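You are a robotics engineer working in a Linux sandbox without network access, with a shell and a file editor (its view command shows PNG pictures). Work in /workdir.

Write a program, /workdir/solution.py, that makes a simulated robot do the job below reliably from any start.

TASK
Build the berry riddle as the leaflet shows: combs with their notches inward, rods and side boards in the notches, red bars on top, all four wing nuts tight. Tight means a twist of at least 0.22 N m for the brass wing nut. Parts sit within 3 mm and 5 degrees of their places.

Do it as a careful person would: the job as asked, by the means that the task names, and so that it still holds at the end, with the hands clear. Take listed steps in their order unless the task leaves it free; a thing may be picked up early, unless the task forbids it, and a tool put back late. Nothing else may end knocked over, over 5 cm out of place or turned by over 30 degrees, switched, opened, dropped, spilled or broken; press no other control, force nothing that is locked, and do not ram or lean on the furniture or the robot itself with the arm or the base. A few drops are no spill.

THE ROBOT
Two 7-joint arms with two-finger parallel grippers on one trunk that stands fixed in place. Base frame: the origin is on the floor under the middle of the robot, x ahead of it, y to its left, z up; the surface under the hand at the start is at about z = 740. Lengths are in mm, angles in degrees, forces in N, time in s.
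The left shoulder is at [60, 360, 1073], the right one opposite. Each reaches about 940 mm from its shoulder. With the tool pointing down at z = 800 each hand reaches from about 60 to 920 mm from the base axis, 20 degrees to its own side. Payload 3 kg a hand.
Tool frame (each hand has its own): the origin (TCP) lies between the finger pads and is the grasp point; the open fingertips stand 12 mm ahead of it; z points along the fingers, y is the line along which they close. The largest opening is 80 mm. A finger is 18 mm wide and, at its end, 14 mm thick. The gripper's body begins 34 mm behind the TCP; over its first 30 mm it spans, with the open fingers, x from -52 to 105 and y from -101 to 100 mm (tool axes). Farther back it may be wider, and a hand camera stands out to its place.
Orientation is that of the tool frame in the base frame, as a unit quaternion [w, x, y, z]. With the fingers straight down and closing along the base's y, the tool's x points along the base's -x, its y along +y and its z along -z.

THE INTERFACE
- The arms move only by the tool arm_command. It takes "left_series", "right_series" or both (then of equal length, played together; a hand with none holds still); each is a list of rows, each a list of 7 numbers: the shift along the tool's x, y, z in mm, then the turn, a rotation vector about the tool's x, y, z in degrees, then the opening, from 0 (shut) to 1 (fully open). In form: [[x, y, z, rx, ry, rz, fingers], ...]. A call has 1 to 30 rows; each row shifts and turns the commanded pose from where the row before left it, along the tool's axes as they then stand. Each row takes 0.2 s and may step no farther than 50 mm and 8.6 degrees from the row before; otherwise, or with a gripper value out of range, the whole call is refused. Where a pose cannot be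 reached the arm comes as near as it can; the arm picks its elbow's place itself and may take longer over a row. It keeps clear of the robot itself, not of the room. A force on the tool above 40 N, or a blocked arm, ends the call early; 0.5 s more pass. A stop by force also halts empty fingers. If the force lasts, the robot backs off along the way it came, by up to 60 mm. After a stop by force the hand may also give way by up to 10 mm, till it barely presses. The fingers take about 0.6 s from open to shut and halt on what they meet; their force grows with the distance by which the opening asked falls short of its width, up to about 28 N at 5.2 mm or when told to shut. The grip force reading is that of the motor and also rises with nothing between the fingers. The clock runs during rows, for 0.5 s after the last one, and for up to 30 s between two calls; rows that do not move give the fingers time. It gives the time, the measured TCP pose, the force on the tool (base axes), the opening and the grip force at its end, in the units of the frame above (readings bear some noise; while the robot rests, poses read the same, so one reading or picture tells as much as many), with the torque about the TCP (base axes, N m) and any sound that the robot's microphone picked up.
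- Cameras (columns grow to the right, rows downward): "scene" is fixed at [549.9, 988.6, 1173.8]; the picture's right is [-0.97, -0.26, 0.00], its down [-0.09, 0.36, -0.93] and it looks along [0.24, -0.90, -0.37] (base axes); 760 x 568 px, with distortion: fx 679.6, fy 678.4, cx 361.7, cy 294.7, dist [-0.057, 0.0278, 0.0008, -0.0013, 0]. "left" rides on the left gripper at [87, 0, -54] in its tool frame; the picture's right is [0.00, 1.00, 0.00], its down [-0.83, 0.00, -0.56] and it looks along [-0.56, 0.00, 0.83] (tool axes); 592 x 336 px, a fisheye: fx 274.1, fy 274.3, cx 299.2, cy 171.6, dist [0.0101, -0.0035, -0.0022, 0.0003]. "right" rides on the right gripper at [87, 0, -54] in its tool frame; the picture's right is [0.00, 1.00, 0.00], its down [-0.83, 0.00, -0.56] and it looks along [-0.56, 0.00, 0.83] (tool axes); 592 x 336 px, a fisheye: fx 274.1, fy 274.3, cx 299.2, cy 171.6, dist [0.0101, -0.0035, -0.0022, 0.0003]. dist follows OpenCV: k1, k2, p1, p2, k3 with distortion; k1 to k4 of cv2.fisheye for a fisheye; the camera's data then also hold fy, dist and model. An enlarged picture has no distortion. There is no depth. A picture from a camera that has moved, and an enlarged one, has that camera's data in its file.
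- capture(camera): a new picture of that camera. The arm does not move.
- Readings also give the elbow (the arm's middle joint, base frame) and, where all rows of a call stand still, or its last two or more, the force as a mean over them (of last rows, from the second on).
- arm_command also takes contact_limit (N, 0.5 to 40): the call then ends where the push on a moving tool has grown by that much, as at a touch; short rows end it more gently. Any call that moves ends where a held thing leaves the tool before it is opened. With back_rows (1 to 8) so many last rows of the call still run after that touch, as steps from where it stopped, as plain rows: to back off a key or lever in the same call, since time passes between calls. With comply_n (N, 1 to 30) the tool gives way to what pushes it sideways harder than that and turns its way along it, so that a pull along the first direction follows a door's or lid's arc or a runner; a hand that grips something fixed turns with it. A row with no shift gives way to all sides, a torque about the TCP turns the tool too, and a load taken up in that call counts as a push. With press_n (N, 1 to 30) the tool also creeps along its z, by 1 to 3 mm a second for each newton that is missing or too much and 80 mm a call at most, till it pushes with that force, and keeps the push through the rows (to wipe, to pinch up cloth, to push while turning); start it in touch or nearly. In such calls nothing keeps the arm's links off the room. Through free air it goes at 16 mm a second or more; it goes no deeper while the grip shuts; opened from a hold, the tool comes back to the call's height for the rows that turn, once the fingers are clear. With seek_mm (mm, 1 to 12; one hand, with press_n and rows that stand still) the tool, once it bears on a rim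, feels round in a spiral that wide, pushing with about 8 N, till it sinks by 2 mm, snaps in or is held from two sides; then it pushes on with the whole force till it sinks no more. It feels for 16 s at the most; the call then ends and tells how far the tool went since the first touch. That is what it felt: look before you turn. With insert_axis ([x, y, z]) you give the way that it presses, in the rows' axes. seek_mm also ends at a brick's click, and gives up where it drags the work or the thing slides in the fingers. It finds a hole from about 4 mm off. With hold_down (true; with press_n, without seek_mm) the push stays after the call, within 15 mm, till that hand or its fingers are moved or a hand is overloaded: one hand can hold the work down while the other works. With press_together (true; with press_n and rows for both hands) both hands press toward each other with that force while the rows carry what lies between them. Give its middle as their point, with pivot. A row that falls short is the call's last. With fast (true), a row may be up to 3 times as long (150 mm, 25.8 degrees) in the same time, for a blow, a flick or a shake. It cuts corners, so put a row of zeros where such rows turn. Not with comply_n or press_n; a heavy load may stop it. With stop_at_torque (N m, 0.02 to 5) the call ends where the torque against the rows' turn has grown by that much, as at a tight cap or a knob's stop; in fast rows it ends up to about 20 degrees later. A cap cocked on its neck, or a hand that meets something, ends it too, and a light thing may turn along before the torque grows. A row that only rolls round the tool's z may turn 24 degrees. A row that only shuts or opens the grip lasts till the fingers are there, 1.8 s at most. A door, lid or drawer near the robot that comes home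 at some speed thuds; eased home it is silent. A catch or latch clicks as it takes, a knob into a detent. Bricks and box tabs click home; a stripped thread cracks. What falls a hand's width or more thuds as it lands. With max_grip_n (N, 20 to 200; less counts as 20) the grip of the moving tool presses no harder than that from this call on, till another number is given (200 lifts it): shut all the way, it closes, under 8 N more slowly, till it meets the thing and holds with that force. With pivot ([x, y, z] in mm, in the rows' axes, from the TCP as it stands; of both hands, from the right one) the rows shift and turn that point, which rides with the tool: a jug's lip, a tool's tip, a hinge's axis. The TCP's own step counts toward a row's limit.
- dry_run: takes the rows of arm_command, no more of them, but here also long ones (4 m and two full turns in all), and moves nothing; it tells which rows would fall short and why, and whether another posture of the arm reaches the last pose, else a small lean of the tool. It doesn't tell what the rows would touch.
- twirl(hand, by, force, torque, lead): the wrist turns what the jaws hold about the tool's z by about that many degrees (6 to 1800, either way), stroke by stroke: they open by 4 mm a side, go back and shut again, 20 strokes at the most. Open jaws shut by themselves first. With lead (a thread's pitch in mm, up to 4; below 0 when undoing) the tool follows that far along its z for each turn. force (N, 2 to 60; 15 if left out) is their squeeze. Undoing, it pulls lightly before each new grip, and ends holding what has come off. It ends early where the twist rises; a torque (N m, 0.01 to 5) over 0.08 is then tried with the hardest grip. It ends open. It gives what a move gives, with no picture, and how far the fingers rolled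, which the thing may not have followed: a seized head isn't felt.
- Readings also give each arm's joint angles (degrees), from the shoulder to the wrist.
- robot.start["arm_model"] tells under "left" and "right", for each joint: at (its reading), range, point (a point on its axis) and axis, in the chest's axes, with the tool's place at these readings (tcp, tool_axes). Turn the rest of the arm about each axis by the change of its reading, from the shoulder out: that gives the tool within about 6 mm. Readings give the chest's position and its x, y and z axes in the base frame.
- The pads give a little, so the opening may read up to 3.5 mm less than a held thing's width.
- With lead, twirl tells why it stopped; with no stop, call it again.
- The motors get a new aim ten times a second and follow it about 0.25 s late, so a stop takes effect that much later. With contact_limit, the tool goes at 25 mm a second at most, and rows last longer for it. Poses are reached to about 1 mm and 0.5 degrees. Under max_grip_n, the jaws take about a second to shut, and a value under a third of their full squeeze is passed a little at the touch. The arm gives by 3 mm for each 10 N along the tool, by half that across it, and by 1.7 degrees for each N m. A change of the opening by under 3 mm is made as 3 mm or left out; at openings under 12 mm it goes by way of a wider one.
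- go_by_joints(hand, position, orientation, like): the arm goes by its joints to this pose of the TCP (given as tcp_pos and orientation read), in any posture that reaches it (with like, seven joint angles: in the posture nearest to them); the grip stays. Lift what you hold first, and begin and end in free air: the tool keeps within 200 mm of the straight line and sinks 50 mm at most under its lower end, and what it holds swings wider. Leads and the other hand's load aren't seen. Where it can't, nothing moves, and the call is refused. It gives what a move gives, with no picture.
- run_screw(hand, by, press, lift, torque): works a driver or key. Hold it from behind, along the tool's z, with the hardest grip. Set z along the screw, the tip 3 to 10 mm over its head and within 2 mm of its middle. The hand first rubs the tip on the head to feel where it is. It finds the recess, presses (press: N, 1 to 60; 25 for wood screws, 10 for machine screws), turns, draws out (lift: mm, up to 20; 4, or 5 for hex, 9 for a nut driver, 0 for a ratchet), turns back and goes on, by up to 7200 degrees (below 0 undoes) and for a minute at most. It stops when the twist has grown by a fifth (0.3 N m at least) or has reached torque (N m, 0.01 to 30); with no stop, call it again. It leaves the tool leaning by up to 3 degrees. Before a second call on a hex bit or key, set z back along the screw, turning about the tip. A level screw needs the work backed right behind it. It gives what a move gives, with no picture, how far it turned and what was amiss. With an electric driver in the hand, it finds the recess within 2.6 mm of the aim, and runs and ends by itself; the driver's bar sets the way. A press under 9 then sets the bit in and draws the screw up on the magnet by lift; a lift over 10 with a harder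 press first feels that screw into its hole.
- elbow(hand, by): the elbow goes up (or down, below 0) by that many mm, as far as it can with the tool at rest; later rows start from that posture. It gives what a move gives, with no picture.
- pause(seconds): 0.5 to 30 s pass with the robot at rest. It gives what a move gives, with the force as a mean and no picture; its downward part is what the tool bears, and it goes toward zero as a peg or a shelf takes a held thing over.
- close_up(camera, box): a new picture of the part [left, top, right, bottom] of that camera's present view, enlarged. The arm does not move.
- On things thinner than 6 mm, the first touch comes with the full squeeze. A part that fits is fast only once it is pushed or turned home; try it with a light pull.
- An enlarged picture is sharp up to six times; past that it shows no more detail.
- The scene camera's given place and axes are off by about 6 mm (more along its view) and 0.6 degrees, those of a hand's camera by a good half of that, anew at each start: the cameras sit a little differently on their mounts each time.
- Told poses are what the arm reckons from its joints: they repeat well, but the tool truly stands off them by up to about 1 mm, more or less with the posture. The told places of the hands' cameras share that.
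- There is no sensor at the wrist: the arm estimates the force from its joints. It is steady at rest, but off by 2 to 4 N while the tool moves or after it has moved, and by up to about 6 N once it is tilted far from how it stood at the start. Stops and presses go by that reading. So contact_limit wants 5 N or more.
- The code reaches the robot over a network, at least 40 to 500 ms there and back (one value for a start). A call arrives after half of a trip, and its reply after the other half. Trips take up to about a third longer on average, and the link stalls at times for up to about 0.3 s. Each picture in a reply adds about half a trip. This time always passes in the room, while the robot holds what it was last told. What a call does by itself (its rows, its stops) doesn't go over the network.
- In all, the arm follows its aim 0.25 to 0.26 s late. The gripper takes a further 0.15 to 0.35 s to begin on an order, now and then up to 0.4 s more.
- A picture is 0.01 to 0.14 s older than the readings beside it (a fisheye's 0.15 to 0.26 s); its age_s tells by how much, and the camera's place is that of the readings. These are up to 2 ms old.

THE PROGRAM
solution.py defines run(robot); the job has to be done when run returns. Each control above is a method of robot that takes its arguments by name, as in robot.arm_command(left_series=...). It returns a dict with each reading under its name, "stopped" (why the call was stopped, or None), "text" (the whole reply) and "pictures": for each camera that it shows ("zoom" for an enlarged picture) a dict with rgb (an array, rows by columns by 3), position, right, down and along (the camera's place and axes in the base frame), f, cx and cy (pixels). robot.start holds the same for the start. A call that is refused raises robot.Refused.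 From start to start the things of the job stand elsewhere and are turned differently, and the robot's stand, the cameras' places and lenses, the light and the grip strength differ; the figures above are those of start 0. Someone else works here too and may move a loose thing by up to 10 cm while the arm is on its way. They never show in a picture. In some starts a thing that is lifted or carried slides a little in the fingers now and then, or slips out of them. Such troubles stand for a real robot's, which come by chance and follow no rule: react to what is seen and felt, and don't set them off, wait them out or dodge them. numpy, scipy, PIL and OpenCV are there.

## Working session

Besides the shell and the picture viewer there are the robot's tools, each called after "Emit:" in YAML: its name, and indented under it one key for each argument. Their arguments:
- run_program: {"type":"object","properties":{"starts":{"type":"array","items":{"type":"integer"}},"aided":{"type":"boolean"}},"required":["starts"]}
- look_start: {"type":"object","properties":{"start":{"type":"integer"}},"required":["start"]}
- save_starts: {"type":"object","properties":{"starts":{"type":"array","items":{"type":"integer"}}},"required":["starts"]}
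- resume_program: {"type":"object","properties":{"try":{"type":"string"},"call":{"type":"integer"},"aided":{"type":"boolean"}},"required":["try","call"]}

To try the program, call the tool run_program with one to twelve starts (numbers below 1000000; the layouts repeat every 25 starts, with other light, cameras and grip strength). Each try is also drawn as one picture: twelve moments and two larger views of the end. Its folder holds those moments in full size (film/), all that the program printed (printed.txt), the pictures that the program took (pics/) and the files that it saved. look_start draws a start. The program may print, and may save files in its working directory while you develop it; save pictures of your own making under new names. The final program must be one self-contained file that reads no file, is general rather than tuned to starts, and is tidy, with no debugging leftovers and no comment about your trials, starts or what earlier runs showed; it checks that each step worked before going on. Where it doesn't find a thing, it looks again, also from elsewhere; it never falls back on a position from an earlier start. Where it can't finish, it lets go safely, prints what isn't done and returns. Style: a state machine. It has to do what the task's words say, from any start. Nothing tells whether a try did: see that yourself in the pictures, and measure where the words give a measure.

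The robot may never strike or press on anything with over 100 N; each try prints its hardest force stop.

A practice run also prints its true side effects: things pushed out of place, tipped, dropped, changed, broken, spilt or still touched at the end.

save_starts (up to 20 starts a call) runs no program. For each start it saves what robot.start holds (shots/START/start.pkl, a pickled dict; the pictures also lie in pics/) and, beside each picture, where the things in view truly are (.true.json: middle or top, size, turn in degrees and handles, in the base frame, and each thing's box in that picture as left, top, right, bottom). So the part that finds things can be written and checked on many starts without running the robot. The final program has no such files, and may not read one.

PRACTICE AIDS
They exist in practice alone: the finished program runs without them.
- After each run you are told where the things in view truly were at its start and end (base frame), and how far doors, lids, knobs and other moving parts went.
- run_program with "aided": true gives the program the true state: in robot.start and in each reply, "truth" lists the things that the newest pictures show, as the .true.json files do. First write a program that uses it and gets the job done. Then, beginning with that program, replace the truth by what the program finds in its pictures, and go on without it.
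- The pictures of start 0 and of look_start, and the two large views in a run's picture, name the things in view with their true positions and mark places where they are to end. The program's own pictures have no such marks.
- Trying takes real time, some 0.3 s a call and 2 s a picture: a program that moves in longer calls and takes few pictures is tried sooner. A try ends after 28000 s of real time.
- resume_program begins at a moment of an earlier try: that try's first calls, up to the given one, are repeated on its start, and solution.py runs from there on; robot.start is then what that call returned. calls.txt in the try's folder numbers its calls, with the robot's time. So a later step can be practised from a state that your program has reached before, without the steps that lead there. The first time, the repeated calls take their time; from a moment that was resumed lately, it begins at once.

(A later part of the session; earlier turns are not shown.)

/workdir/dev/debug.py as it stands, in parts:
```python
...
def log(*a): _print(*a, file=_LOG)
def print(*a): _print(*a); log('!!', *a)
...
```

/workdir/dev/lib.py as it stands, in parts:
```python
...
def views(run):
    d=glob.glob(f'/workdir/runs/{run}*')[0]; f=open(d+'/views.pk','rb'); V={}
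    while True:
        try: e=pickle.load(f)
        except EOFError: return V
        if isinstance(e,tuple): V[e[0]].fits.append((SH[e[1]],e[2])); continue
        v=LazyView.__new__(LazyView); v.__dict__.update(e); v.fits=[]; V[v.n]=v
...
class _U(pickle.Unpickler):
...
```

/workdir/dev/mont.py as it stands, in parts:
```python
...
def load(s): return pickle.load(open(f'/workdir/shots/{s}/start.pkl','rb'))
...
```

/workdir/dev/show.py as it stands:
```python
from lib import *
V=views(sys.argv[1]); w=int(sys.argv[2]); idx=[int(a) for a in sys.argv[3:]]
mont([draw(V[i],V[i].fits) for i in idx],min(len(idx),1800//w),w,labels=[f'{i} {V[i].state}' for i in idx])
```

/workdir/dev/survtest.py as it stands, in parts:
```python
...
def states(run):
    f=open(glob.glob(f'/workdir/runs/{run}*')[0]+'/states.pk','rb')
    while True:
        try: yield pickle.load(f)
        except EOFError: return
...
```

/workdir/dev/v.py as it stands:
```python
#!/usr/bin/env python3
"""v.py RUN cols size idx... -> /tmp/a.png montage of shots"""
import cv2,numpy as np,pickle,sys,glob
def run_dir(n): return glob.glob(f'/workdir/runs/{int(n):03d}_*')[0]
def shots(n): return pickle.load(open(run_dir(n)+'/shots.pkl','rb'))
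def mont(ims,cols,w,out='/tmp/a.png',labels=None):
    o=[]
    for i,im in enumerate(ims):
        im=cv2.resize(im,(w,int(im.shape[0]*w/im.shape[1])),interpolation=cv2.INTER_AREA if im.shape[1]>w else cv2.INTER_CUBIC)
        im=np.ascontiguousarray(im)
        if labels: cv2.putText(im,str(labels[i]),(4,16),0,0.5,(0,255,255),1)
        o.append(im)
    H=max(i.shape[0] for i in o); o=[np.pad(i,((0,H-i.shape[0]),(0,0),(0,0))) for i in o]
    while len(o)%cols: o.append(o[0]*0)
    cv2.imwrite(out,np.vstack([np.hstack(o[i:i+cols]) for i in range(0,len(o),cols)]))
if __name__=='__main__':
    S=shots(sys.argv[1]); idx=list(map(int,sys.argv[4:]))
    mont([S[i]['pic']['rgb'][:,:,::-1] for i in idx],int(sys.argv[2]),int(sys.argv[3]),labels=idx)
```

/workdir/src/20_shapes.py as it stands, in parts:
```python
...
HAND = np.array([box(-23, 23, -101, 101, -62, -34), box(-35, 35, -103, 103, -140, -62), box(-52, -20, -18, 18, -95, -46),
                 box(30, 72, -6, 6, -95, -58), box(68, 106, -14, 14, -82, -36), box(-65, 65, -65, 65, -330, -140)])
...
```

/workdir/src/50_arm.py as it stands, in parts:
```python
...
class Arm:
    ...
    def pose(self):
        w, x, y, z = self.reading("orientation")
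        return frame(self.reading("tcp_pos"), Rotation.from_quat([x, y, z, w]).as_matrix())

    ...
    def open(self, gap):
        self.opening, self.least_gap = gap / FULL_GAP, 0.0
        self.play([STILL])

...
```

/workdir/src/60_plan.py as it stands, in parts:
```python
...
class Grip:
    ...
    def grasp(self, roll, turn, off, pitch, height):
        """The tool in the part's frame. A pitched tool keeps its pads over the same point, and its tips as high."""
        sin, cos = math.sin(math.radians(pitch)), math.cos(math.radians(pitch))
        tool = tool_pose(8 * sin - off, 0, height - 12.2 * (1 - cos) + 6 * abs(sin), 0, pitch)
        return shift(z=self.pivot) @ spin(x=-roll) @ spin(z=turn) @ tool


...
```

Emit:
run_program:
  starts: [50,51,52,53,54,55]
  aided: true

```text
start 50: the program ran to its end; ended at 3966 s after 2391 calls; force stops 0; side effects: none; picture: runs/029_start50/film.png
truly, at the start (base frame, mm): riddle base middle [838.0, -4.0, 785.0], turned -72.0 degrees; birch rod middle [825.0, 480.0, 746.0], turned -19.0 degrees; birch rod middle [770.0, 388.0, 758.0], turned 0.0 degrees; birch rod middle [770.0, 347.0, 758.0], turned 0.0 degrees; birch rod middle [770.0, 304.0, 758.0], turned 0.0 degrees; birch rod middle [770.0, 263.0, 758.0], turned 0.0 degrees; birch rod middle [770.0, 222.0, 758.0], turned 0.0 degrees; birch rod middle [770.0, 183.0, 758.0], turned 0.0 degrees; notched comb middle [800.0, -193.0, 750.0], turned -86.0 degrees; side board middle [631.0, 22.0, 759.0], turned -79.0 degrees; clamp bar middle [815.0, -286.0, 753.0], turned -90.0 degrees; notched comb middle [820.0, -241.0, 750.0], turned 90.0 degrees; side board middle [678.0, -30.0, 759.0], turned -90.0 degrees; clamp bar middle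 [878.0, -379.0, 753.0], turned -55.0 degrees; brass wing nut middle [609.0, -181.0, 750.0], turned -18.0 degrees; brass wing nut middle [659.0, -246.0, 750.0], turned -3.0 degrees
truly, at the end (base frame, mm): riddle base middle [681.0, -1.0, 785.0], turned -90.0 degrees; birch rod middle [731.0, -2.0, 786.0], turned -90.0 degrees; birch rod middle [697.0, -2.0, 786.0], turned -90.0 degrees; birch rod middle [663.0, -2.0, 786.0], turned -90.0 degrees; birch rod middle [629.0, -2.0, 786.0], turned -90.0 degrees; birch rod middle [714.0, -2.0, 786.0], turned -90.0 degrees; birch rod middle [646.0, -2.0, 786.0], turned 90.0 degrees; birch rod middle [680.0, -2.0, 786.0], turned 90.0 degrees; notched comb middle [680.0, -120.0, 782.0], turned -90.0 degrees; side board middle [614.0, -2.0, 799.0], turned -90.0 degrees; clamp bar middle [682.0, -119.0, 805.0], turned -90.0 degrees; notched comb middle [680.0, 117.0, 782.0], turned 91.0 degrees; side board middle [746.0, -1.0, 799.0], turned -90.0 degrees; clamp bar middle [680.0, 118.0, 805.0], turned -90.0 degrees; brass wing nut middle [609.0, -181.0, 750.0], turned -18.0 degrees; brass wing nut middle [658.0, -245.0, 750.0], turned -4.0 degrees
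APPROACH: the part has slipped out of the right hand
AIM: the part has slipped out of the right hand
APPROACH: the part has slipped out of the right hand
APPROACH: the part has slipped out of the left hand
PICK: the board lies otherwise than it seemed to
PICK: the board lies otherwise than it seemed to
PICK: the board lies otherwise than it seemed to
PICK: the board is not where it was
ENTER: the board does not go into its seat
PARK: the board met something over the table
PICK: the part has slipped out of the left hand
AIM: the part has slipped out of the right hand
APPROACH: the part has slipped out of the right hand
ENTER: the nut does not go into its seat
PICK: the nut is not where it was
ENTER: the nut does not go into its seat
ENTER: the nut does not go into its seat
ENTER: the nut does not go into its seat
ENTER: the nut does not go into its seat
ENTER: the nut does not go into its seat
ENTER: the nut does not go into its seat
ENTER: the nut does not go into its seat
ENTER: the nut does not go into its seat
ENTER: the nut does not go into its seat
ENTER: the nut does not go into its seat
ENTER: the nut does not go into its seat
ENTER: the nut does not go into its seat
ENTER: the nut does not go into its seat
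ENTER: the nut does not go into its seat
ENTER: the nut does not go into its seat
ENTER: the nut does not go into its seat
Not done: a nut is not in its place.
Not done: a nut is not in its place.
Not done: a nut is not in its place.
Not done: a nut is not in its place.

start 51: the program ran to its end; ended at 1330 s after 734 calls; force stops 0; side effects: none; picture: runs/029_start51/film.png
truly, at the start (base frame, mm): riddle base middle [831.0, 17.0, 785.0], turned -97.0 degrees; birch rod middle [763.0, 466.0, 746.0], turned -3.0 degrees; birch rod middle [778.0, 388.0, 758.0], turned 0.0 degrees; birch rod middle [770.0, 347.0, 758.0], turned 0.0 degrees; birch rod middle [770.0, 304.0, 758.0], turned 0.0 degrees; birch rod middle [770.0, 263.0, 758.0], turned 0.0 degrees; birch rod middle [770.0, 222.0, 758.0], turned 0.0 degrees; birch rod middle [770.0, 183.0, 758.0], turned 0.0 degrees; notched comb middle [806.0, -191.0, 750.0], turned -90.0 degrees; side board middle [614.0, -93.0, 759.0], turned -90.0 degrees; clamp bar middle [814.0, -298.0, 753.0], turned -88.0 degrees; notched comb middle [818.0, -247.0, 750.0], turned 88.0 degrees; side board middle [666.0, -36.0, 759.0], turned -79.0 degrees; clamp bar middle [875.0, -398.0, 753.0], turned -69.0 degrees; brass wing nut middle [654.0, -222.0, 750.0], turned 1.0 degrees; brass wing nut middle [655.0, -266.0, 750.0], turned 0.0 degrees
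truly, at the end (base frame, mm): riddle base middle [680.0, 4.0, 785.0], turned -90.0 degrees; birch rod middle [730.0, 4.0, 786.0], turned -90.0 degrees; birch rod middle [696.0, 3.0, 786.0], turned -90.0 degrees; birch rod middle [662.0, 3.0, 786.0], turned -90.0 degrees; birch rod middle [628.0, 3.0, 786.0], turned -90.0 degrees; birch rod middle [713.0, 3.0, 786.0], turned -90.0 degrees; birch rod middle [645.0, 5.0, 786.0], turned 90.0 degrees; birch rod middle [680.0, 3.0, 786.0], turned 90.0 degrees; notched comb middle [679.0, -115.0, 782.0], turned -90.0 degrees; side board middle [746.0, 5.0, 799.0], turned -90.0 degrees; clamp bar middle [801.0, 249.0, 753.0], turned 180.0 degrees; notched comb middle [680.0, 123.0, 782.0], turned 90.0 degrees; side board middle [613.0, 2.0, 799.0], turned -90.0 degrees; clamp bar middle [730.0, 204.0, 781.0], turned -90.0 degrees; brass wing nut middle [653.0, -226.0, 750.0], turned -33.0 degrees; brass wing nut middle [655.0, -266.0, 750.0], turned 0.0 degrees
APPROACH: the part has slipped out of the left hand
APPROACH: the part has slipped out of the right hand
PICK: the right hand was stopped: stopped in row 7 (right hand): the force on the tool changed by as much as was asked; the commanded pose now lies on the row's line, as far along as the tool got
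APPROACH: the part has slipped out of the right hand
AIM: the part has slipped out of the right hand
APPROACH: the left hand did not get where it was sent
APPROACH: the part has slipped out of the left hand
CHECK: the left hand did not get where it was sent
CHECK: the left hand did not get where it was sent
CHECK: the left hand did not get where it was sent
CHECK: the left hand did not get where it was sent
CHECK: the left hand did not get where it was sent
CHECK: the left hand did not get where it was sent
CHECK: the left hand did not get where it was sent
CHECK: the left hand did not get where it was sent
CHECK: the left hand did not get where it was sent
CHECK: the left hand did not get where it was sent
CHECK: the left hand did not get where it was sent
CHECK: the left hand did not get where it was sent
CHECK: the left hand did not get where it was sent
CHECK: the left hand did not get where it was sent
CHECK: the left hand did not get where it was sent
CHECK: the left hand did not get where it was sent
CHECK: the left hand did not get where it was sent
CHECK: the left hand did not get where it was sent
CHECK: the left hand did not get where it was sent
CHECK: the left hand did not get where it was sent
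CHECK: the left hand did not get where it was sent
CHECK: the left hand did not get where it was sent
CHECK: the left hand did not get where it was sent
CHECK: the left hand did not get where it was sent
Not done: a bar is not in its place.
Not done: a bar is not in its place.
Not done: a nut is not in its place.
Not done: a nut is not in its place.
Not done: a nut is not in its place.
Not done: a nut is not in its place.

start 52: the program ran to its end; ended at 2456 s after 948 calls; force stops 0; side effects: none; picture: runs/029_start52/film.png
truly, at the start (base frame, mm): riddle base middle [854.0, -14.0, 785.0], turned -81.0 degrees; birch rod middle [770.0, 429.0, 758.0], turned 0.0 degrees; birch rod middle [770.0, 388.0, 758.0], turned 0.0 degrees; birch rod middle [770.0, 347.0, 758.0], turned 0.0 degrees; birch rod middle [770.0, 304.0, 758.0], turned 0.0 degrees; birch rod middle [770.0, 263.0, 758.0], turned 0.0 degrees; birch rod middle [770.0, 222.0, 758.0], turned 0.0 degrees; birch rod middle [770.0, 183.0, 758.0], turned 0.0 degrees; notched comb middle [811.0, -201.0, 750.0], turned -90.0 degrees; side board middle [635.0, -56.0, 759.0], turned -98.0 degrees; clamp bar middle [812.0, -296.0, 753.0], turned -89.0 degrees; notched comb middle [813.0, -244.0, 750.0], turned 92.0 degrees; side board middle [687.0, -2.0, 759.0], turned -87.0 degrees; clamp bar middle [855.0, -398.0, 753.0], turned -68.0 degrees; brass wing nut middle [667.0, -227.0, 750.0], turned -4.0 degrees; brass wing nut middle [659.0, -282.0, 750.0], turned -6.0 degrees
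truly, at the end (base frame, mm): riddle base middle [676.0, -19.0, 785.0], turned -90.0 degrees; birch rod middle [727.0, -19.0, 786.0], turned -91.0 degrees; birch rod middle [685.0, -19.0, 791.0], turned -95.0 degrees; birch rod middle [770.0, 347.0, 758.0], turned 0.0 degrees; birch rod middle [770.0, 304.0, 758.0], turned 0.0 degrees; birch rod middle [770.0, 263.0, 758.0], turned 0.0 degrees; birch rod middle [770.0, 222.0, 758.0], turned 0.0 degrees; birch rod middle [770.0, 182.0, 758.0], turned 0.0 degrees; notched comb middle [675.0, -138.0, 782.0], turned -90.0 degrees; side board middle [680.0, -460.0, 759.0], turned -90.0 degrees; clamp bar middle [812.0, -296.0, 753.0], turned -89.0 degrees; notched comb middle [678.0, 100.0, 782.0], turned 90.0 degrees; side board middle [619.0, 244.0, 759.0], turned -90.0 degrees; clamp bar middle [855.0, -398.0, 753.0], turned -68.0 degrees; brass wing nut middle [667.0, -227.0, 750.0], turned -4.0 degrees; brass wing nut middle [659.0, -282.0, 750.0], turned -6.0 degrees
PARK: the part has slipped out of the left hand
PARK: the part has slipped out of the left hand
APPROACH: the part has slipped out of the right hand
PICK: the part has slipped out of the right hand
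AIM: the part has slipped out of the left hand
no way is found to fetch the next part
SEARCH: the right hand did not get where it was sent
SEARCH: the right hand did not get where it was sent
SEARCH: the right hand did not get where it was sent
SEARCH: the right hand did not get where it was sent
SEARCH: the right hand did not get where it was sent
SEARCH: the right hand did not get where it was sent
SEARCH: the right hand did not get where it was sent
SEARCH: the right hand did not get where it was sent
SEARCH: the right hand did not get where it was sent
SEARCH: the right hand did not get where it was sent
SEARCH: the right hand did not get where it was sent
SEARCH: the right hand did not get where it was sent
SEARCH: the right hand did not get where it was sent
SEARCH: the right hand did not get where it was sent
SEARCH: the right hand did not get where it was sent
SEARCH: the right hand did not get where it was sent
SEARCH: the right hand did not get where it was sent
SEARCH: the right hand did not get where it was sent
SEARCH: the right hand did not get where it was sent
SEARCH: the right hand did not get where it was sent
SEARCH: the right hand did not get where it was sent
SEARCH: the right hand did not get where it was sent
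SEARCH: the right hand did not get where it was sent
SEARCH: the right hand did not get where it was sent
SEARCH: the right hand did not get where it was sent
SEARCH: the right hand did not get where it was sent
Not done: a rod is not in its place.
Not done: a rod is not in its place.
Not done: a rod is not in its place.
Not done: a rod is not in its place.
Not done: a rod is not in its place.
Not done: a rod is not in its place.
Not done: a board is not in its place.
Not done: a board is not in its place.
Not done: a bar is not in its place.
Not done: a bar is not in its place.
Not done: a nut is not in its place.
Not done: a nut is not in its place.
Not done: a nut is not in its place.
Not done: a nut is not in its place.

start 53: the program ran to its end; ended at 3452 s after 1631 calls; force stops 0; side effects: none; picture: runs/029_start53/film.png
truly, at the start (base frame, mm): riddle base middle [868.0, 9.0, 785.0], turned -96.0 degrees; birch rod middle [752.0, 464.0, 746.0], turned 8.0 degrees; birch rod middle [770.0, 388.0, 758.0], turned 0.0 degrees; birch rod middle [770.0, 347.0, 758.0], turned 0.0 degrees; birch rod middle [770.0, 304.0, 758.0], turned 0.0 degrees; birch rod middle [776.0, 264.0, 758.0], turned 0.0 degrees; birch rod middle [770.0, 222.0, 758.0], turned 0.0 degrees; birch rod middle [770.0, 183.0, 758.0], turned 0.0 degrees; notched comb middle [844.0, -183.0, 750.0], turned -89.0 degrees; side board middle [612.0, -29.0, 759.0], turned -96.0 degrees; clamp bar middle [890.0, -309.0, 753.0], turned -88.0 degrees; notched comb middle [844.0, -233.0, 750.0], turned 87.0 degrees; side board middle [673.0, 1.0, 759.0], turned -78.0 degrees; clamp bar middle [828.0, -395.0, 753.0], turned -83.0 degrees; brass wing nut middle [683.0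, -174.0, 750.0], turned 15.0 degrees; brass wing nut middle [652.0, -262.0, 750.0], turned 23.0 degrees
truly, at the end (base frame, mm): riddle base middle [679.0, 1.0, 785.0], turned -89.0 degrees; birch rod middle [679.0, 0.0, 786.0], turned -89.0 degrees; birch rod middle [729.0, 1.0, 786.0], turned -89.0 degrees; birch rod middle [695.0, 0.0, 786.0], turned -89.0 degrees; birch rod middle [661.0, 1.0, 786.0], turned -89.0 degrees; birch rod middle [628.0, 1.0, 786.0], turned -89.0 degrees; birch rod middle [644.0, 0.0, 786.0], turned 91.0 degrees; birch rod middle [712.0, 1.0, 786.0], turned -89.0 degrees; notched comb middle [680.0, -118.0, 782.0], turned -89.0 degrees; side board middle [613.0, 1.0, 799.0], turned -89.0 degrees; clamp bar middle [678.0, 120.0, 805.0], turned 91.0 degrees; notched comb middle [677.0, 120.0, 782.0], turned 91.0 degrees; side board middle [744.0, 3.0, 799.0], turned -89.0 degrees; clamp bar middle [682.0, -118.0, 805.0], turned -90.0 degrees; brass wing nut middle [761.0, 120.0, 828.0], turned 105.0 degrees; brass wing nut middle [598.0, -118.0, 828.0], turned -31.0 degrees
PARK: the part has slipped out of the left hand
PICK: the part has slipped out of the left hand
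APPROACH: the part has slipped out of the right hand
AIM: the part has slipped out of the right hand
PICK: the comb is not where it was
APPROACH: the part has slipped out of the left hand
PICK: the board lies otherwise than it seemed to
PICK: the board is not where it was
PICK: the board is not where it was
APPROACH: the part has slipped out of the left hand
no way is found to fetch the next part
ENTER: the rod does not go into its seat
APPROACH: the part has slipped out of the left hand
PICK: the bar is not where it was
CHECK: a bar does not lie home

start 54: the program ran to its end; ended at 2299 s after 1151 calls; force stops 0; side effects: none; picture: runs/029_start54/film.png
truly, at the start (base frame, mm): riddle base middle [838.0, -14.0, 785.0], turned -89.0 degrees; birch rod middle [770.0, 429.0, 758.0], turned 0.0 degrees; birch rod middle [770.0, 388.0, 758.0], turned 0.0 degrees; birch rod middle [770.0, 347.0, 758.0], turned 0.0 degrees; birch rod middle [770.0, 304.0, 758.0], turned 0.0 degrees; birch rod middle [770.0, 263.0, 758.0], turned 0.0 degrees; birch rod middle [770.0, 222.0, 758.0], turned 0.0 degrees; birch rod middle [770.0, 183.0, 758.0], turned 0.0 degrees; notched comb middle [839.0, -190.0, 750.0], turned -84.0 degrees; side board middle [614.0, -60.0, 759.0], turned -81.0 degrees; clamp bar middle [795.0, -299.0, 753.0], turned -97.0 degrees; notched comb middle [820.0, -241.0, 750.0], turned 90.0 degrees; side board middle [683.0, 20.0, 759.0], turned -99.0 degrees; clamp bar middle [941.0, -378.0, 753.0], turned -103.0 degrees; brass wing nut middle [705.0, -193.0, 750.0], turned -23.0 degrees; brass wing nut middle [627.0, -267.0, 750.0], turned 19.0 degrees
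truly, at the end (base frame, mm): riddle base middle [683.0, 0.0, 785.0], turned -90.0 degrees; birch rod middle [700.0, -1.0, 786.0], turned -91.0 degrees; birch rod middle [734.0, -2.0, 786.0], turned -91.0 degrees; birch rod middle [666.0, -2.0, 786.0], turned -91.0 degrees; birch rod middle [632.0, -2.0, 786.0], turned -91.0 degrees; birch rod middle [717.0, -2.0, 786.0], turned -91.0 degrees; birch rod middle [683.0, -1.0, 786.0], turned 89.0 degrees; birch rod middle [649.0, -1.0, 786.0], turned 89.0 degrees; notched comb middle [681.0, -120.0, 782.0], turned -90.0 degrees; side board middle [749.0, -1.0, 799.0], turned -91.0 degrees; clamp bar middle [682.0, -119.0, 805.0], turned -90.0 degrees; notched comb middle [684.0, 118.0, 782.0], turned 90.0 degrees; side board middle [617.0, 0.0, 799.0], turned -91.0 degrees; clamp bar middle [683.0, 118.0, 805.0], turned -91.0 degrees; brass wing nut middle [766.0, 117.0, 828.0], turned -25.0 degrees; brass wing nut middle [599.0, -118.0, 828.0], turned -9.0 degrees
PARK: the part has slipped out of the right hand
AIM: the part has slipped out of the right hand
APPROACH: the part has slipped out of the right hand
APPROACH: the part has slipped out of the right hand
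PICK: the part has slipped out of the right hand
APPROACH: the part has slipped out of the right hand
PICK: the part has slipped out of the right hand
AIM: the part has slipped out of the left hand

start 55: the program ran to its end; ended at 2978 s after 1356 calls; force stops 0; side effects: none; picture: runs/029_start55/film.png
truly, at the start (base frame, mm): riddle base middle [854.0, -3.0, 785.0], turned -101.0 degrees; birch rod middle [757.0, 474.0, 746.0], turned 13.0 degrees; birch rod middle [770.0, 388.0, 758.0], turned 0.0 degrees; birch rod middle [770.0, 347.0, 758.0], turned 0.0 degrees; birch rod middle [763.0, 306.0, 758.0], turned 0.0 degrees; birch rod middle [770.0, 263.0, 758.0], turned 0.0 degrees; birch rod middle [770.0, 222.0, 758.0], turned 0.0 degrees; birch rod middle [770.0, 183.0, 758.0], turned 0.0 degrees; notched comb middle [818.0, -188.0, 750.0], turned -92.0 degrees; side board middle [623.0, -46.0, 759.0], turned -98.0 degrees; clamp bar middle [846.0, -292.0, 753.0], turned -85.0 degrees; notched comb middle [833.0, -239.0, 750.0], turned 92.0 degrees; side board middle [680.0, 13.0, 759.0], turned -90.0 degrees; clamp bar middle [834.0, -364.0, 753.0], turned -98.0 degrees; brass wing nut middle [628.0, -226.0, 750.0], turned 18.0 degrees; brass wing nut middle [634.0, -276.0, 750.0], turned -2.0 degrees
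truly, at the end (base frame, mm): riddle base middle [679.0, 0.0, 785.0], turned -90.0 degrees; birch rod middle [662.0, -1.0, 786.0], turned -89.0 degrees; birch rod middle [730.0, 0.0, 786.0], turned -89.0 degrees; birch rod middle [696.0, 0.0, 786.0], turned -89.0 degrees; birch rod middle [628.0, 0.0, 786.0], turned -89.0 degrees; birch rod middle [713.0, 0.0, 786.0], turned -89.0 degrees; birch rod middle [645.0, -1.0, 786.0], turned 91.0 degrees; birch rod middle [679.0, -1.0, 786.0], turned 91.0 degrees; notched comb middle [680.0, -119.0, 782.0], turned -90.0 degrees; side board middle [745.0, 0.0, 799.0], turned -89.0 degrees; clamp bar middle [678.0, 119.0, 805.0], turned -90.0 degrees; notched comb middle [678.0, 118.0, 782.0], turned 90.0 degrees; side board middle [613.0, 0.0, 799.0], turned -89.0 degrees; clamp bar middle [680.0, -118.0, 805.0], turned -90.0 degrees; brass wing nut middle [619.0, -193.0, 750.0], turned 54.0 degrees; brass wing nut middle [596.0, 118.0, 828.0], turned -18.0 degrees
PICK: the comb is not where it was
AIM: the part has slipped out of the right hand
PICK: the board is not where it was
PICK: the board is not where it was
APPROACH: the part has slipped out of the right hand
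AIM: the part has slipped out of the right hand
APPROACH: the part has slipped out of the left hand
PICK: a rod has been moved
PICK: a rod has been moved
AIM: the part has slipped out of the left hand
AIM: the part has slipped out of the left hand
PARK: the part has slipped out of the left hand
PARK: the nut met something over the table
PARK: the nut met something over the table
PARK: row 1 steps farther than a row can; nothing moved
PARK: the nut met something over the table
PARK: row 1 steps farther than a row can; nothing moved
PARK: the nut met something over the table
PARK: row 1 steps farther than a row can; nothing moved
PARK: the nut met something over the table
PARK: row 1 steps farther than a row can; nothing moved
PARK: the nut met something over the table
PARK: row 1 steps farther than a row can; nothing moved
PARK: the nut met something over the table
PARK: row 1 steps farther than a row can; nothing moved
PARK: the nut met something over the table
PARK: row 1 steps farther than a row can; nothing moved
PARK: the nut met something over the table
PARK: row 1 steps farther than a row can; nothing moved
PARK: the nut met something over the table
PARK: row 1 steps farther than a row can; nothing moved
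Not done: a nut is not in its place.
```

```bash
cd /workdir
cat > dev/ev.sh <<'E'
#!/bin/bash
# ev.sh RUN : only the events round setbacks and strays
d=$(ls -d /workdir/runs/$1* | head -1)
grep -E "CHAOS|^!!|search v|reconsider|^HAND|roll -?[1-9]|^END" $d/log.txt | sed -E 's/ +/ /g; s/\.[0-9]+//g; s/ grasp.*short [0-9]+//; s/array//; s/\[ /[/g; s/ t[0-9]+ r[0-9]+//' | cut -c1-${2:-130} | grep -v "slipped out" | uniq -c | sed -E 's/^ +1 +//; s/^ +//'
E
chmod +x dev/ev.sh; dev/ev.sh 029_start50 | head -50; grep -n "^PICK.*nut" runs/029_start50/log.txt | head -7 | cut -c1-170
```

```text
CHAOS comb [706 -1 915 0 179]
search v40 comb 29s [(([682, -1, 772, 0, 0]), -1)]
CHAOS comb [648 57. 916 -180. 179]
search v73 comb 27s [(([681, 38, 773, -179, 0]), 0)]
CHAOS comb [799 -159 885 -89 169]
CHAOS board [631 237. 893 89 179]
search v169 board 57s []
search v177 board 40s []
search v181 board 55s []
search v185 board 33s []
search v189 board 53s [(([571, -362, 781, 89, 153]), -153)]
PICK c550 right board at [571 -362 781 89 153] to [790. -184. 778. 180. 180.] roll 180
reconsider v193 s0 -> s0 [566 -361 778. -90 180. ]
!! PICK: the board lies otherwise than it seemed to
PICK c552 right board at [566 -361 778. -90 180. ] to [790. -184. 778. 0. 180.] roll 180
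reconsider v195 s0 -> s0 [563 -368 740. 89 0. ]
!! PICK: the board lies otherwise than it seemed to
reconsider v196 s0 -> s0 [569 -368 744. -89 90. ]
!! PICK: the board lies otherwise than it seemed to
PICK c559 right board at [569 -368 744. -89 90. ] to None roll 90
!! PICK: the board is not where it was
!! ENTER: the board does not go into its seat
!! PARK: the board met something over the table
CHAOS board [739 333 853 90 179]
CHAOS bar [652 -28 916 -179 179]
search v267 bar 3s [(([686, -40, 818 , 179, 0]), 0)]
CHAOS bar [662 -43 911 -176 179]
PICK c946 right bar at [738 -197 752. 175 90. ] to None roll 90
HAND_OVER c957
!! ENTER: the nut does not go into its seat
!! PICK: the nut is not where it was
16 !! ENTER: the nut does not go into its seat
4 !! Not done: a nut is not in its place.
END c2391 {'left': ([-2, -0, 2, 0, -0, 0]), 'right': array([0, -2, 6, -0, 0, -0])}
1074:PICK c1016 t1998 r2063 right nut at [ 652.95 -311.69  740.    158.93    0.  ] to [ 597.73 -116.14  818.06 -179.94    0.  ] grasp [ 0.   0.  13.6] gap 28.500000004377
1214:PICK c1096 t2114 r2173 right nut at [ 737.53 -381.63  740.     10.9     0.  ] to [ 599.22 -116.5   817.96   30.02    0.  ] grasp [ 0.   0.  13.6] gap 28.500000001186
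1229:PICK c1115 t2148 r2201 right nut at [ 659.08 -246.    740.     -3.75    0.  ] to [598.51 119.19 818.    30.11   0.  ] grasp [ 0.   0.  13.6] gap 28.50000000109517 sh
1378:PICK c1194 t2261 r2307 right nut at [ 652.38 -311.06  740.    159.09    0.  ] to [ 599.36 -116.65  817.99 -179.91    0.  ] grasp [ 0.   0.  13.6] gap 28.500000004341
1514:PICK c1275 t2376 r2417 right nut at [ 652.96 -312.    740.    160.85    0.  ] to [ 599.49 -116.8   818.01 -179.91    0.  ] grasp [ 0.   0.  13.6] gap 28.500000003580
1666:PICK c1358 t2495 r2521 right nut at [ 653.61 -311.87  740.    159.91    0.  ] to [ 599.39 -116.86  818.02 -179.91    0.  ] grasp [ 0.   0.  13.6] gap 28.500000004688
1811:PICK c1439 t2609 r2623 right nut at [ 653.94 -311.4   740.    161.61    0.  ] to [ 599.4  -116.73  818.02 -179.93    0.  ] grasp [ 0.   0.  13.6] gap 28.500000004414
```

```bash
cd /workdir && sed -n '1074,1135p' runs/029_start50/log.txt | grep -v "refine" | cut -c1-140 | head -48; n=$(sed -n '1074,1135p' runs/029_start50/log.txt | grep -o " v[0-9]*" | uniq | tr -d ' v' | sed -n '3,10p' | xargs); ./py dev/show.py 029_start50 440 $n
```

```text
PICK c1016 t1998 r2063 right nut at [ 652.95 -311.69  740.    158.93    0.  ] to [ 597.73 -116.14  818.06 -179.94    0.  ] grasp [ 0.   0.  
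    fit v329 nut s0.95 n96 [-0.73 -0.17 -0.38 -0.35 -0.1   0.24]
    fit v330 nut s0.86 n119 [-0.51  0.24 -0.58  0.06 -0.03 -0.03]
    align [-1.05 -0.08  0.27 -0.02 -0.11 -0.16] -> [-1.05 -0.08  0.27 -0.02 -0.11 -0.16] 0
    sink 44.1 [-1.27 -0.34 -0.23 -0.04 -0.1  -0.19] F [ 0.1  0.6 -0.7]
    shut 16.5 -> 15.4
    fit v331 nut s0.66 n74 [ 1.61  0.03  1.39 -0.22  3.88 -0.38]
    fit v331 nut s0.39 n42 [ 3.23  0.3   2.55  0.78  7.82 -0.56]
    fit v331 nut s0.31 n36 [ 0.02  0.68  4.14  1.48 -2.47 -1.35]
    fit v331 nut s0.19 n26 [-0.22  0.25  2.68 -0.47  2.57 -0.85]
    fit v331 nut s0.75 n85 [-0.82 -0.08  0.2  -0.89 -0.29 -0.57]
APPROACH c1027 t2019 r2077
    fit v332 riddle s0.76 n756 [-0.55 -1.51 -1.22  0.11 -0.09  0.12]
AIM c1029 t2022 r2081
    fit v333 nut s0.64 n72 [ 0.9   0.16  0.57  0.8  -0.01  1.48]
    fit v333 nut s0.39 n43 [ 1.13 -0.46 -0.17 -0.8   7.77  0.99]
    fit v333 nut s0.25 n30 [ 0.19 -0.49  3.24 -0.57 -2.48  0.78]
    fit v333 nut s0.22 n28 [-0.35  0.28  1.67 -1.02  2.02  2.42]
    fit v333 nut s0.70 n80 [ 1.06  0.1   0.66  0.9  -0.31  0.76]
    fit v333 stud s0.96 n49 [-2.9  -0.11 -0.    0.   -0.    0.  ]
    align [-1.22 -0.48 -0.34  0.   -0.32 -0.48] -> [-0.31 -0.18  0.45  0.01 -0.32  0.09] 1
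ENTER c1033 t2029 r2088
    stop c1034 stopped in row 3 (right hand): the force on the tool changed by as much as was asked; the commanded pose now lies on the row'
    sink 8.0 [-1.37 -0.44 -5.71  0.1  -0.32 -0.29] F [ 0.6 -1.1 -1.4]
    fit v334 nut s0.66 n75 [ 0.1   0.04  0.09  0.23  0.22 -0.04]
    fit v334 nut s0.42 n46 [ 2.52  0.42  0.27  1.25  5.06 -0.04]
    fit v334 nut s0.26 n32 [ 0.69  0.35  2.51 -1.89 -5.57  2.81]
    fit v334 nut s0.25 n36 [ 1.03  0.14  2.73 -0.96 -0.12 -0.07]
    fit v334 nut s0.66 n75 [ 0.11  0.03  0.1   0.22  0.21 -0.04]
APPROACH c1036 t2033 r2092
    fit v335 riddle s0.71 n675 [ 0.65 -0.39 -1.22 -0.07 -0.15  0.14]
AIM c1038 t2035 r2095
    fit v336 nut s0.66 n75 [-0.17  0.01 -0.14  0.02 -0.07 -0.01]
    fit v336 nut s0.35 n38 [ 0.99  0.34 -0.06  0.96  8.12 -0.19]
    fit v336 nut s0.35 n43 [-0.73  0.61  2.03  1.2  -4.84 -1.29]
    fit v336 nut s0.27 n38 [-0.1   0.71  2.67  0.17 -0.04  0.72]
    fit v336 nut s0.67 n76 [-0.19  0.01 -0.15  0.02 -0.09 -0.01]
    fit v336 stud s0.43 n25 [-1.49  2.28 -0.   -0.   -0.   -0.  ]
    align [-0.2  -0.13  0.09  0.25  0.11 -0.03] -> [-0.2  -0.13  0.09  0.25  0.11 -0.03] 0
ENTER c1041 t2040 r2100
    stop c1042 stopped in row 4 (right hand): the force on the tool changed by as much as was asked; the commanded pose now lies on the row'
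    sink 8.0 [-0.38 -0.08 -5.43  0.29  0.07 -0.01] F [-0.3 -0.2 -0.8]
    fit v337 nut s0.67 n75 [ 0.12  0.06  0.14  0.27  0.12 -0.02]
    fit v337 nut s0.40 n48 [ 2.18 -0.57  1.41 -1.73 -5.78 -0.  ]
    fit v337 nut s0.32 n39 [-2.54  0.41  2.09 -1.22  1.56  2.3 ]
    fit v337 nut s0.24 n34 [ 0.71  0.34  2.76 -0.37 -0.73 -0.15]
    fit v337 nut s0.66 n74 [ 0.12  0.06  0.14  0.26  0.12 -0.01]
AIM c1044 t2044 r2104
```

View /tmp/a.png

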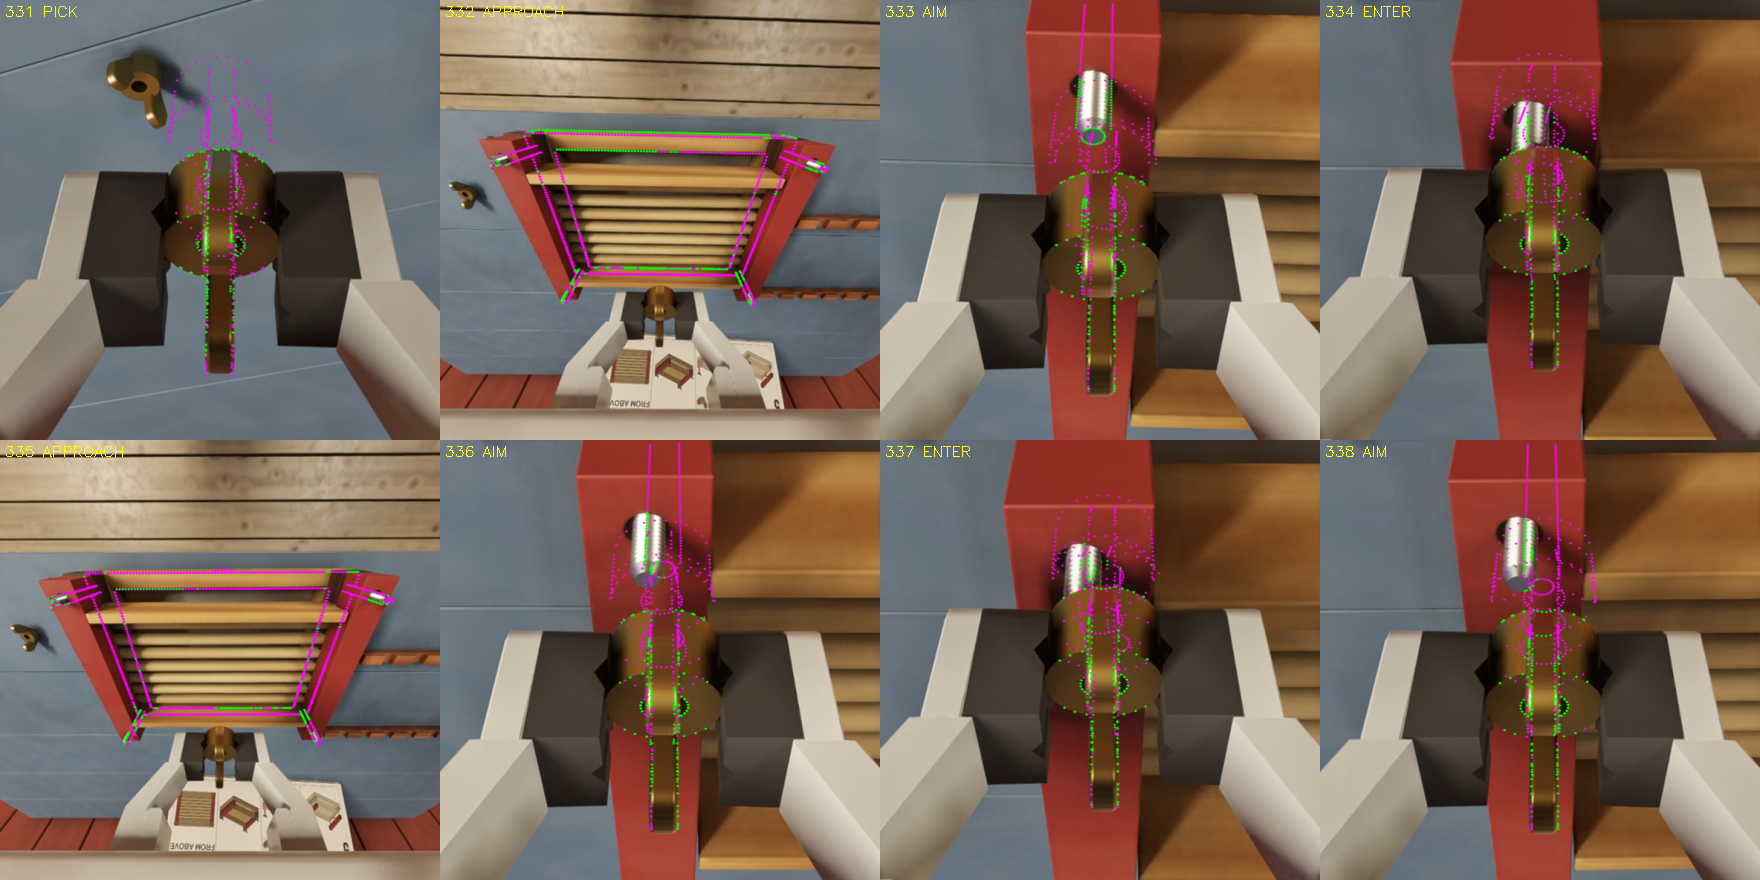

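```bash
cd /workdir && cat > /tmp/t.py <<'E'
from lib import *
from lib import _U
f=open('runs/029_start50/states.pk','rb'); last=None; V=views('029_start50'); calls=sorted((v.call,n) for n,v in V.items())
while True:
    c,n,b=pickle.load(f)
    if c>1030: break
    if n not in('CHOOSE','AIM','SURVEY'): continue
    B=_U(io.BytesIO(zlib.decompress(b))).load().bench
    if not B.seats[0].part and not B.seats[1].part: continue
    t=[x for x in V[max(k for cc,k in calls if cc<=c)].truth if 'base' in x['name']]
    print(c,n[:3],B.base.pose[:2,3].round(1),t and t[0]['centre'][:2],[ (s.part.pose[:2,3]-(B.base.pose@s.place)[:2,3]).round(1).tolist() for s in B.seats[:2]+B.seats[11:13] if s.part]) if c%3==0 or c>900 else 0
E
./py /tmp/t.py
```

```text
330 CHO [680.5  -0.8] [681.0, -1.0] [[-1.8, -2.5], [-0.6, 0.4]]
342 AIM [680.5  -0.7] [681.0, -1.0] [[-1.7, -2.3], [-0.7, 0.5]]
426 CHO [680.6  -1.2] [681.0, -1.0] [[-1.5, -2.1], [-1.0, 0.7]]
438 AIM [680.6  -0.9] [681.0, -1.0] [[-1.5, -2.2], [-1.1, 0.5]]
450 CHO [680.5  -1.1] [681.0, -1.0] [[-1.4, -2.1], [-1.2, 0.7]]
462 AIM [680.6  -1.2] [681.0, -1.0] [[-1.6, -2.0], [-1.2, 0.7]]
489 SUR [680.5  -0.6] [681.0, -1.0] [[-1.4, -2.4], [-1.2, 0.3]]
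507 SUR [680.5  -0.6] [681.0, -1.0] [[-1.4, -2.4], [-1.2, 0.3]]
552 CHO [680.5  -0.6] [681.0, -1.0] [[-1.4, -2.4], [-1.2, 0.3]]
630 AIM [680.7   0.1] [681.0, -1.0] [[-1.4, -3.3], [-1.3, -0.6]]
723 SUR [681.4   0.8] [681.0, -1.0] [[-1.6, -3.0], [-1.4, -1.5]]
732 CHO [681.4   0.8] [681.0, -1.0] [[-1.6, -3.0], [-1.4, -1.5]]
774 AIM [681.5   1.5] [681.0, -1.0] [[-1.3, -4.2], [-0.9, -3.0]]
870 AIM [681.8   1.6] [681.0, -1.0] [[-1.3, -4.2], [-1.4, -2.9]]
904 AIM [681.5   1.6] [681.0, -1.0] [[-1.5, -4.5], [-1.3, -2.9]]
920 CHO [681.5  -2.6] [681.0, -1.0] [[-1.5, -4.5], [-1.3, -2.9], [0.7, -0.0]]
937 SUR [681.9  -1.8] [681.0, -1.0] [[-1.5, -4.4], [-1.3, -2.9], [0.3, 0.0]]
946 CHO [681.9  -1.8] [681.0, -1.0] [[-1.5, -4.4], [-1.3, -2.9], [0.3, 0.0]]
977 SUR [681.3   2.1] [681.0, -1.0] [[-1.5, -4.5], [-1.3, -2.9], [0.4, -4.7]]
986 CHO [681.3   2.1] [681.0, -1.0] [[-1.5, -4.5], [-1.3, -2.9], [0.4, -4.7]]
999 AIM [680.7   2.3] [681.0, -1.0] [[-1.5, -4.5], [-1.3, -2.9], [0.4, -4.7]]
1016 CHO [680.6   2. ] [681.0, -1.0] [[-1.5, -4.5], [-1.3, -2.9], [0.7, -4.1], [-0.4, -0.4]]
1029 AIM [682.    1.3] [681.0, -1.0] [[-1.5, -4.5], [-1.3, -2.9], [0.7, -4.1], [-0.4, -0.4]]
```

```bash
cd /workdir && cat > dev/tr.py <<'E'
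# tr.py RUN name v0 v1 : how the truth of a kind of part changes
from lib import *
V=views(sys.argv[1]); last=None
for n in range(int(sys.argv[3]),int(sys.argv[4])+1):
    if n not in V: break
    t=sorted([(*map(round,x['centre']),round(x['yaw'])) for x in V[n].truth or [] if sys.argv[2] in x['name']])
    if t!=last: print(n,V[n].state[:4],'c%d'%V[n].call,*[x for x in t if not last or x not in last])
    last=t
E
./py dev/tr.py 029_start50 board 10 240 | cut -c1-90; ./py dev/show.py 029_start50 440 189 191 193 195 196 198 199 200; grep -n "v19[3-9] \|v200 " runs/029_start50/log.txt | cut -c1-100 | grep -v refine
```

```text
10 CALI c22 (631, 22, 759, -79) (678, -30, 759, -90)
18 PICK c43 (630, 23, 871, -80)
19 PARK c45 (611, 284, 871, -90)
20 PARK c51 (611, 283, 759, -90)
23 PICK c62 (678, -30, 870, -90)
24 PARK c64 (670, -483, 870, -90)
25 PARK c70 (670, -483, 759, -90)
162 PICK c483 (611, 283, 872, -90)
163 CHEC c487 (624, 213, 790, -88)
206 PICK c584 (623, 213, 900, -88)
207 APPR c586 (680, -12, 931, -90)
208 AIM c588 (614, -1, 816, -90)
209 ENTE c599 (614, -2, 812, -90)
210 APPR c602 (679, -11, 931, -90)
211 AIM c604 (612, -2, 816, -90)
212 ENTE c615 (614, -2, 812, -90)
213 AIM c618 (613, -2, 817, -90)
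214 ENTE c629 (614, -2, 812, -90)
215 AIM c632 (613, -2, 817, -89)
216 ENTE c643 (614, -4, 812, -90)
217 APPR c646 (680, -10, 931, -90)
218 AIM c648 (613, -2, 817, -90)
219 ENTE c651 (614, -2, 812, -90)
220 AIM c654 (614, -3, 816, -90)
221 ENTE c664 (613, -3, 812, -90)
222 AIM c667 (612, -2, 817, -90)
223 ENTE c678 (614, -3, 812, -90)
224 PARK c681 (622, 213, 890, -89)
225 PARK c685 (623, 213, 893, -89)
226 PARK c689 (740, 296, 891, -90)
227 CHEC c696 (741, 296, 759, -90)
235 CHEC c721 (742, 296, 759, -90)
529:    fit v193 board s0.61 n278 [ 1.1  -4.37  0.26  0.07 -0.06  0.12]
530:    reconsider v193 s0.61 -> s0.96 [ 566.8  -361.78  778.    -90.08  180.  ]
534:    fit v194 board s0.97 n277 [ 4.82  2.22 -0.69  0.    0.25  0.03]
535:    fit v195 board s0.61 n131 [ 0.01  0.78  0.17 -0.   -0.02 -0.5 ]
536:    reconsider v195 s0.61 -> s0.81 [ 563.74 -368.18  740.     89.92    0.  ]
540:    fit v196 board s0.60 n171 [ 0.14  0.57  0.27 -0.01 -0.01 -0.19]
542:    reconsider v196 s0.55 -> s0.82 [ 569.79 -368.27  744.    -89.99   90.  ]
546:    fit v197 board s0.43 n145 [ 0.87 -0.12  2.08  0.01 -0.05 -0.01]
550:    fit v198 riddle s0.82 n1462 [ 0.29 -0.91 -0.21  0.05 -0.08  0.05]
```

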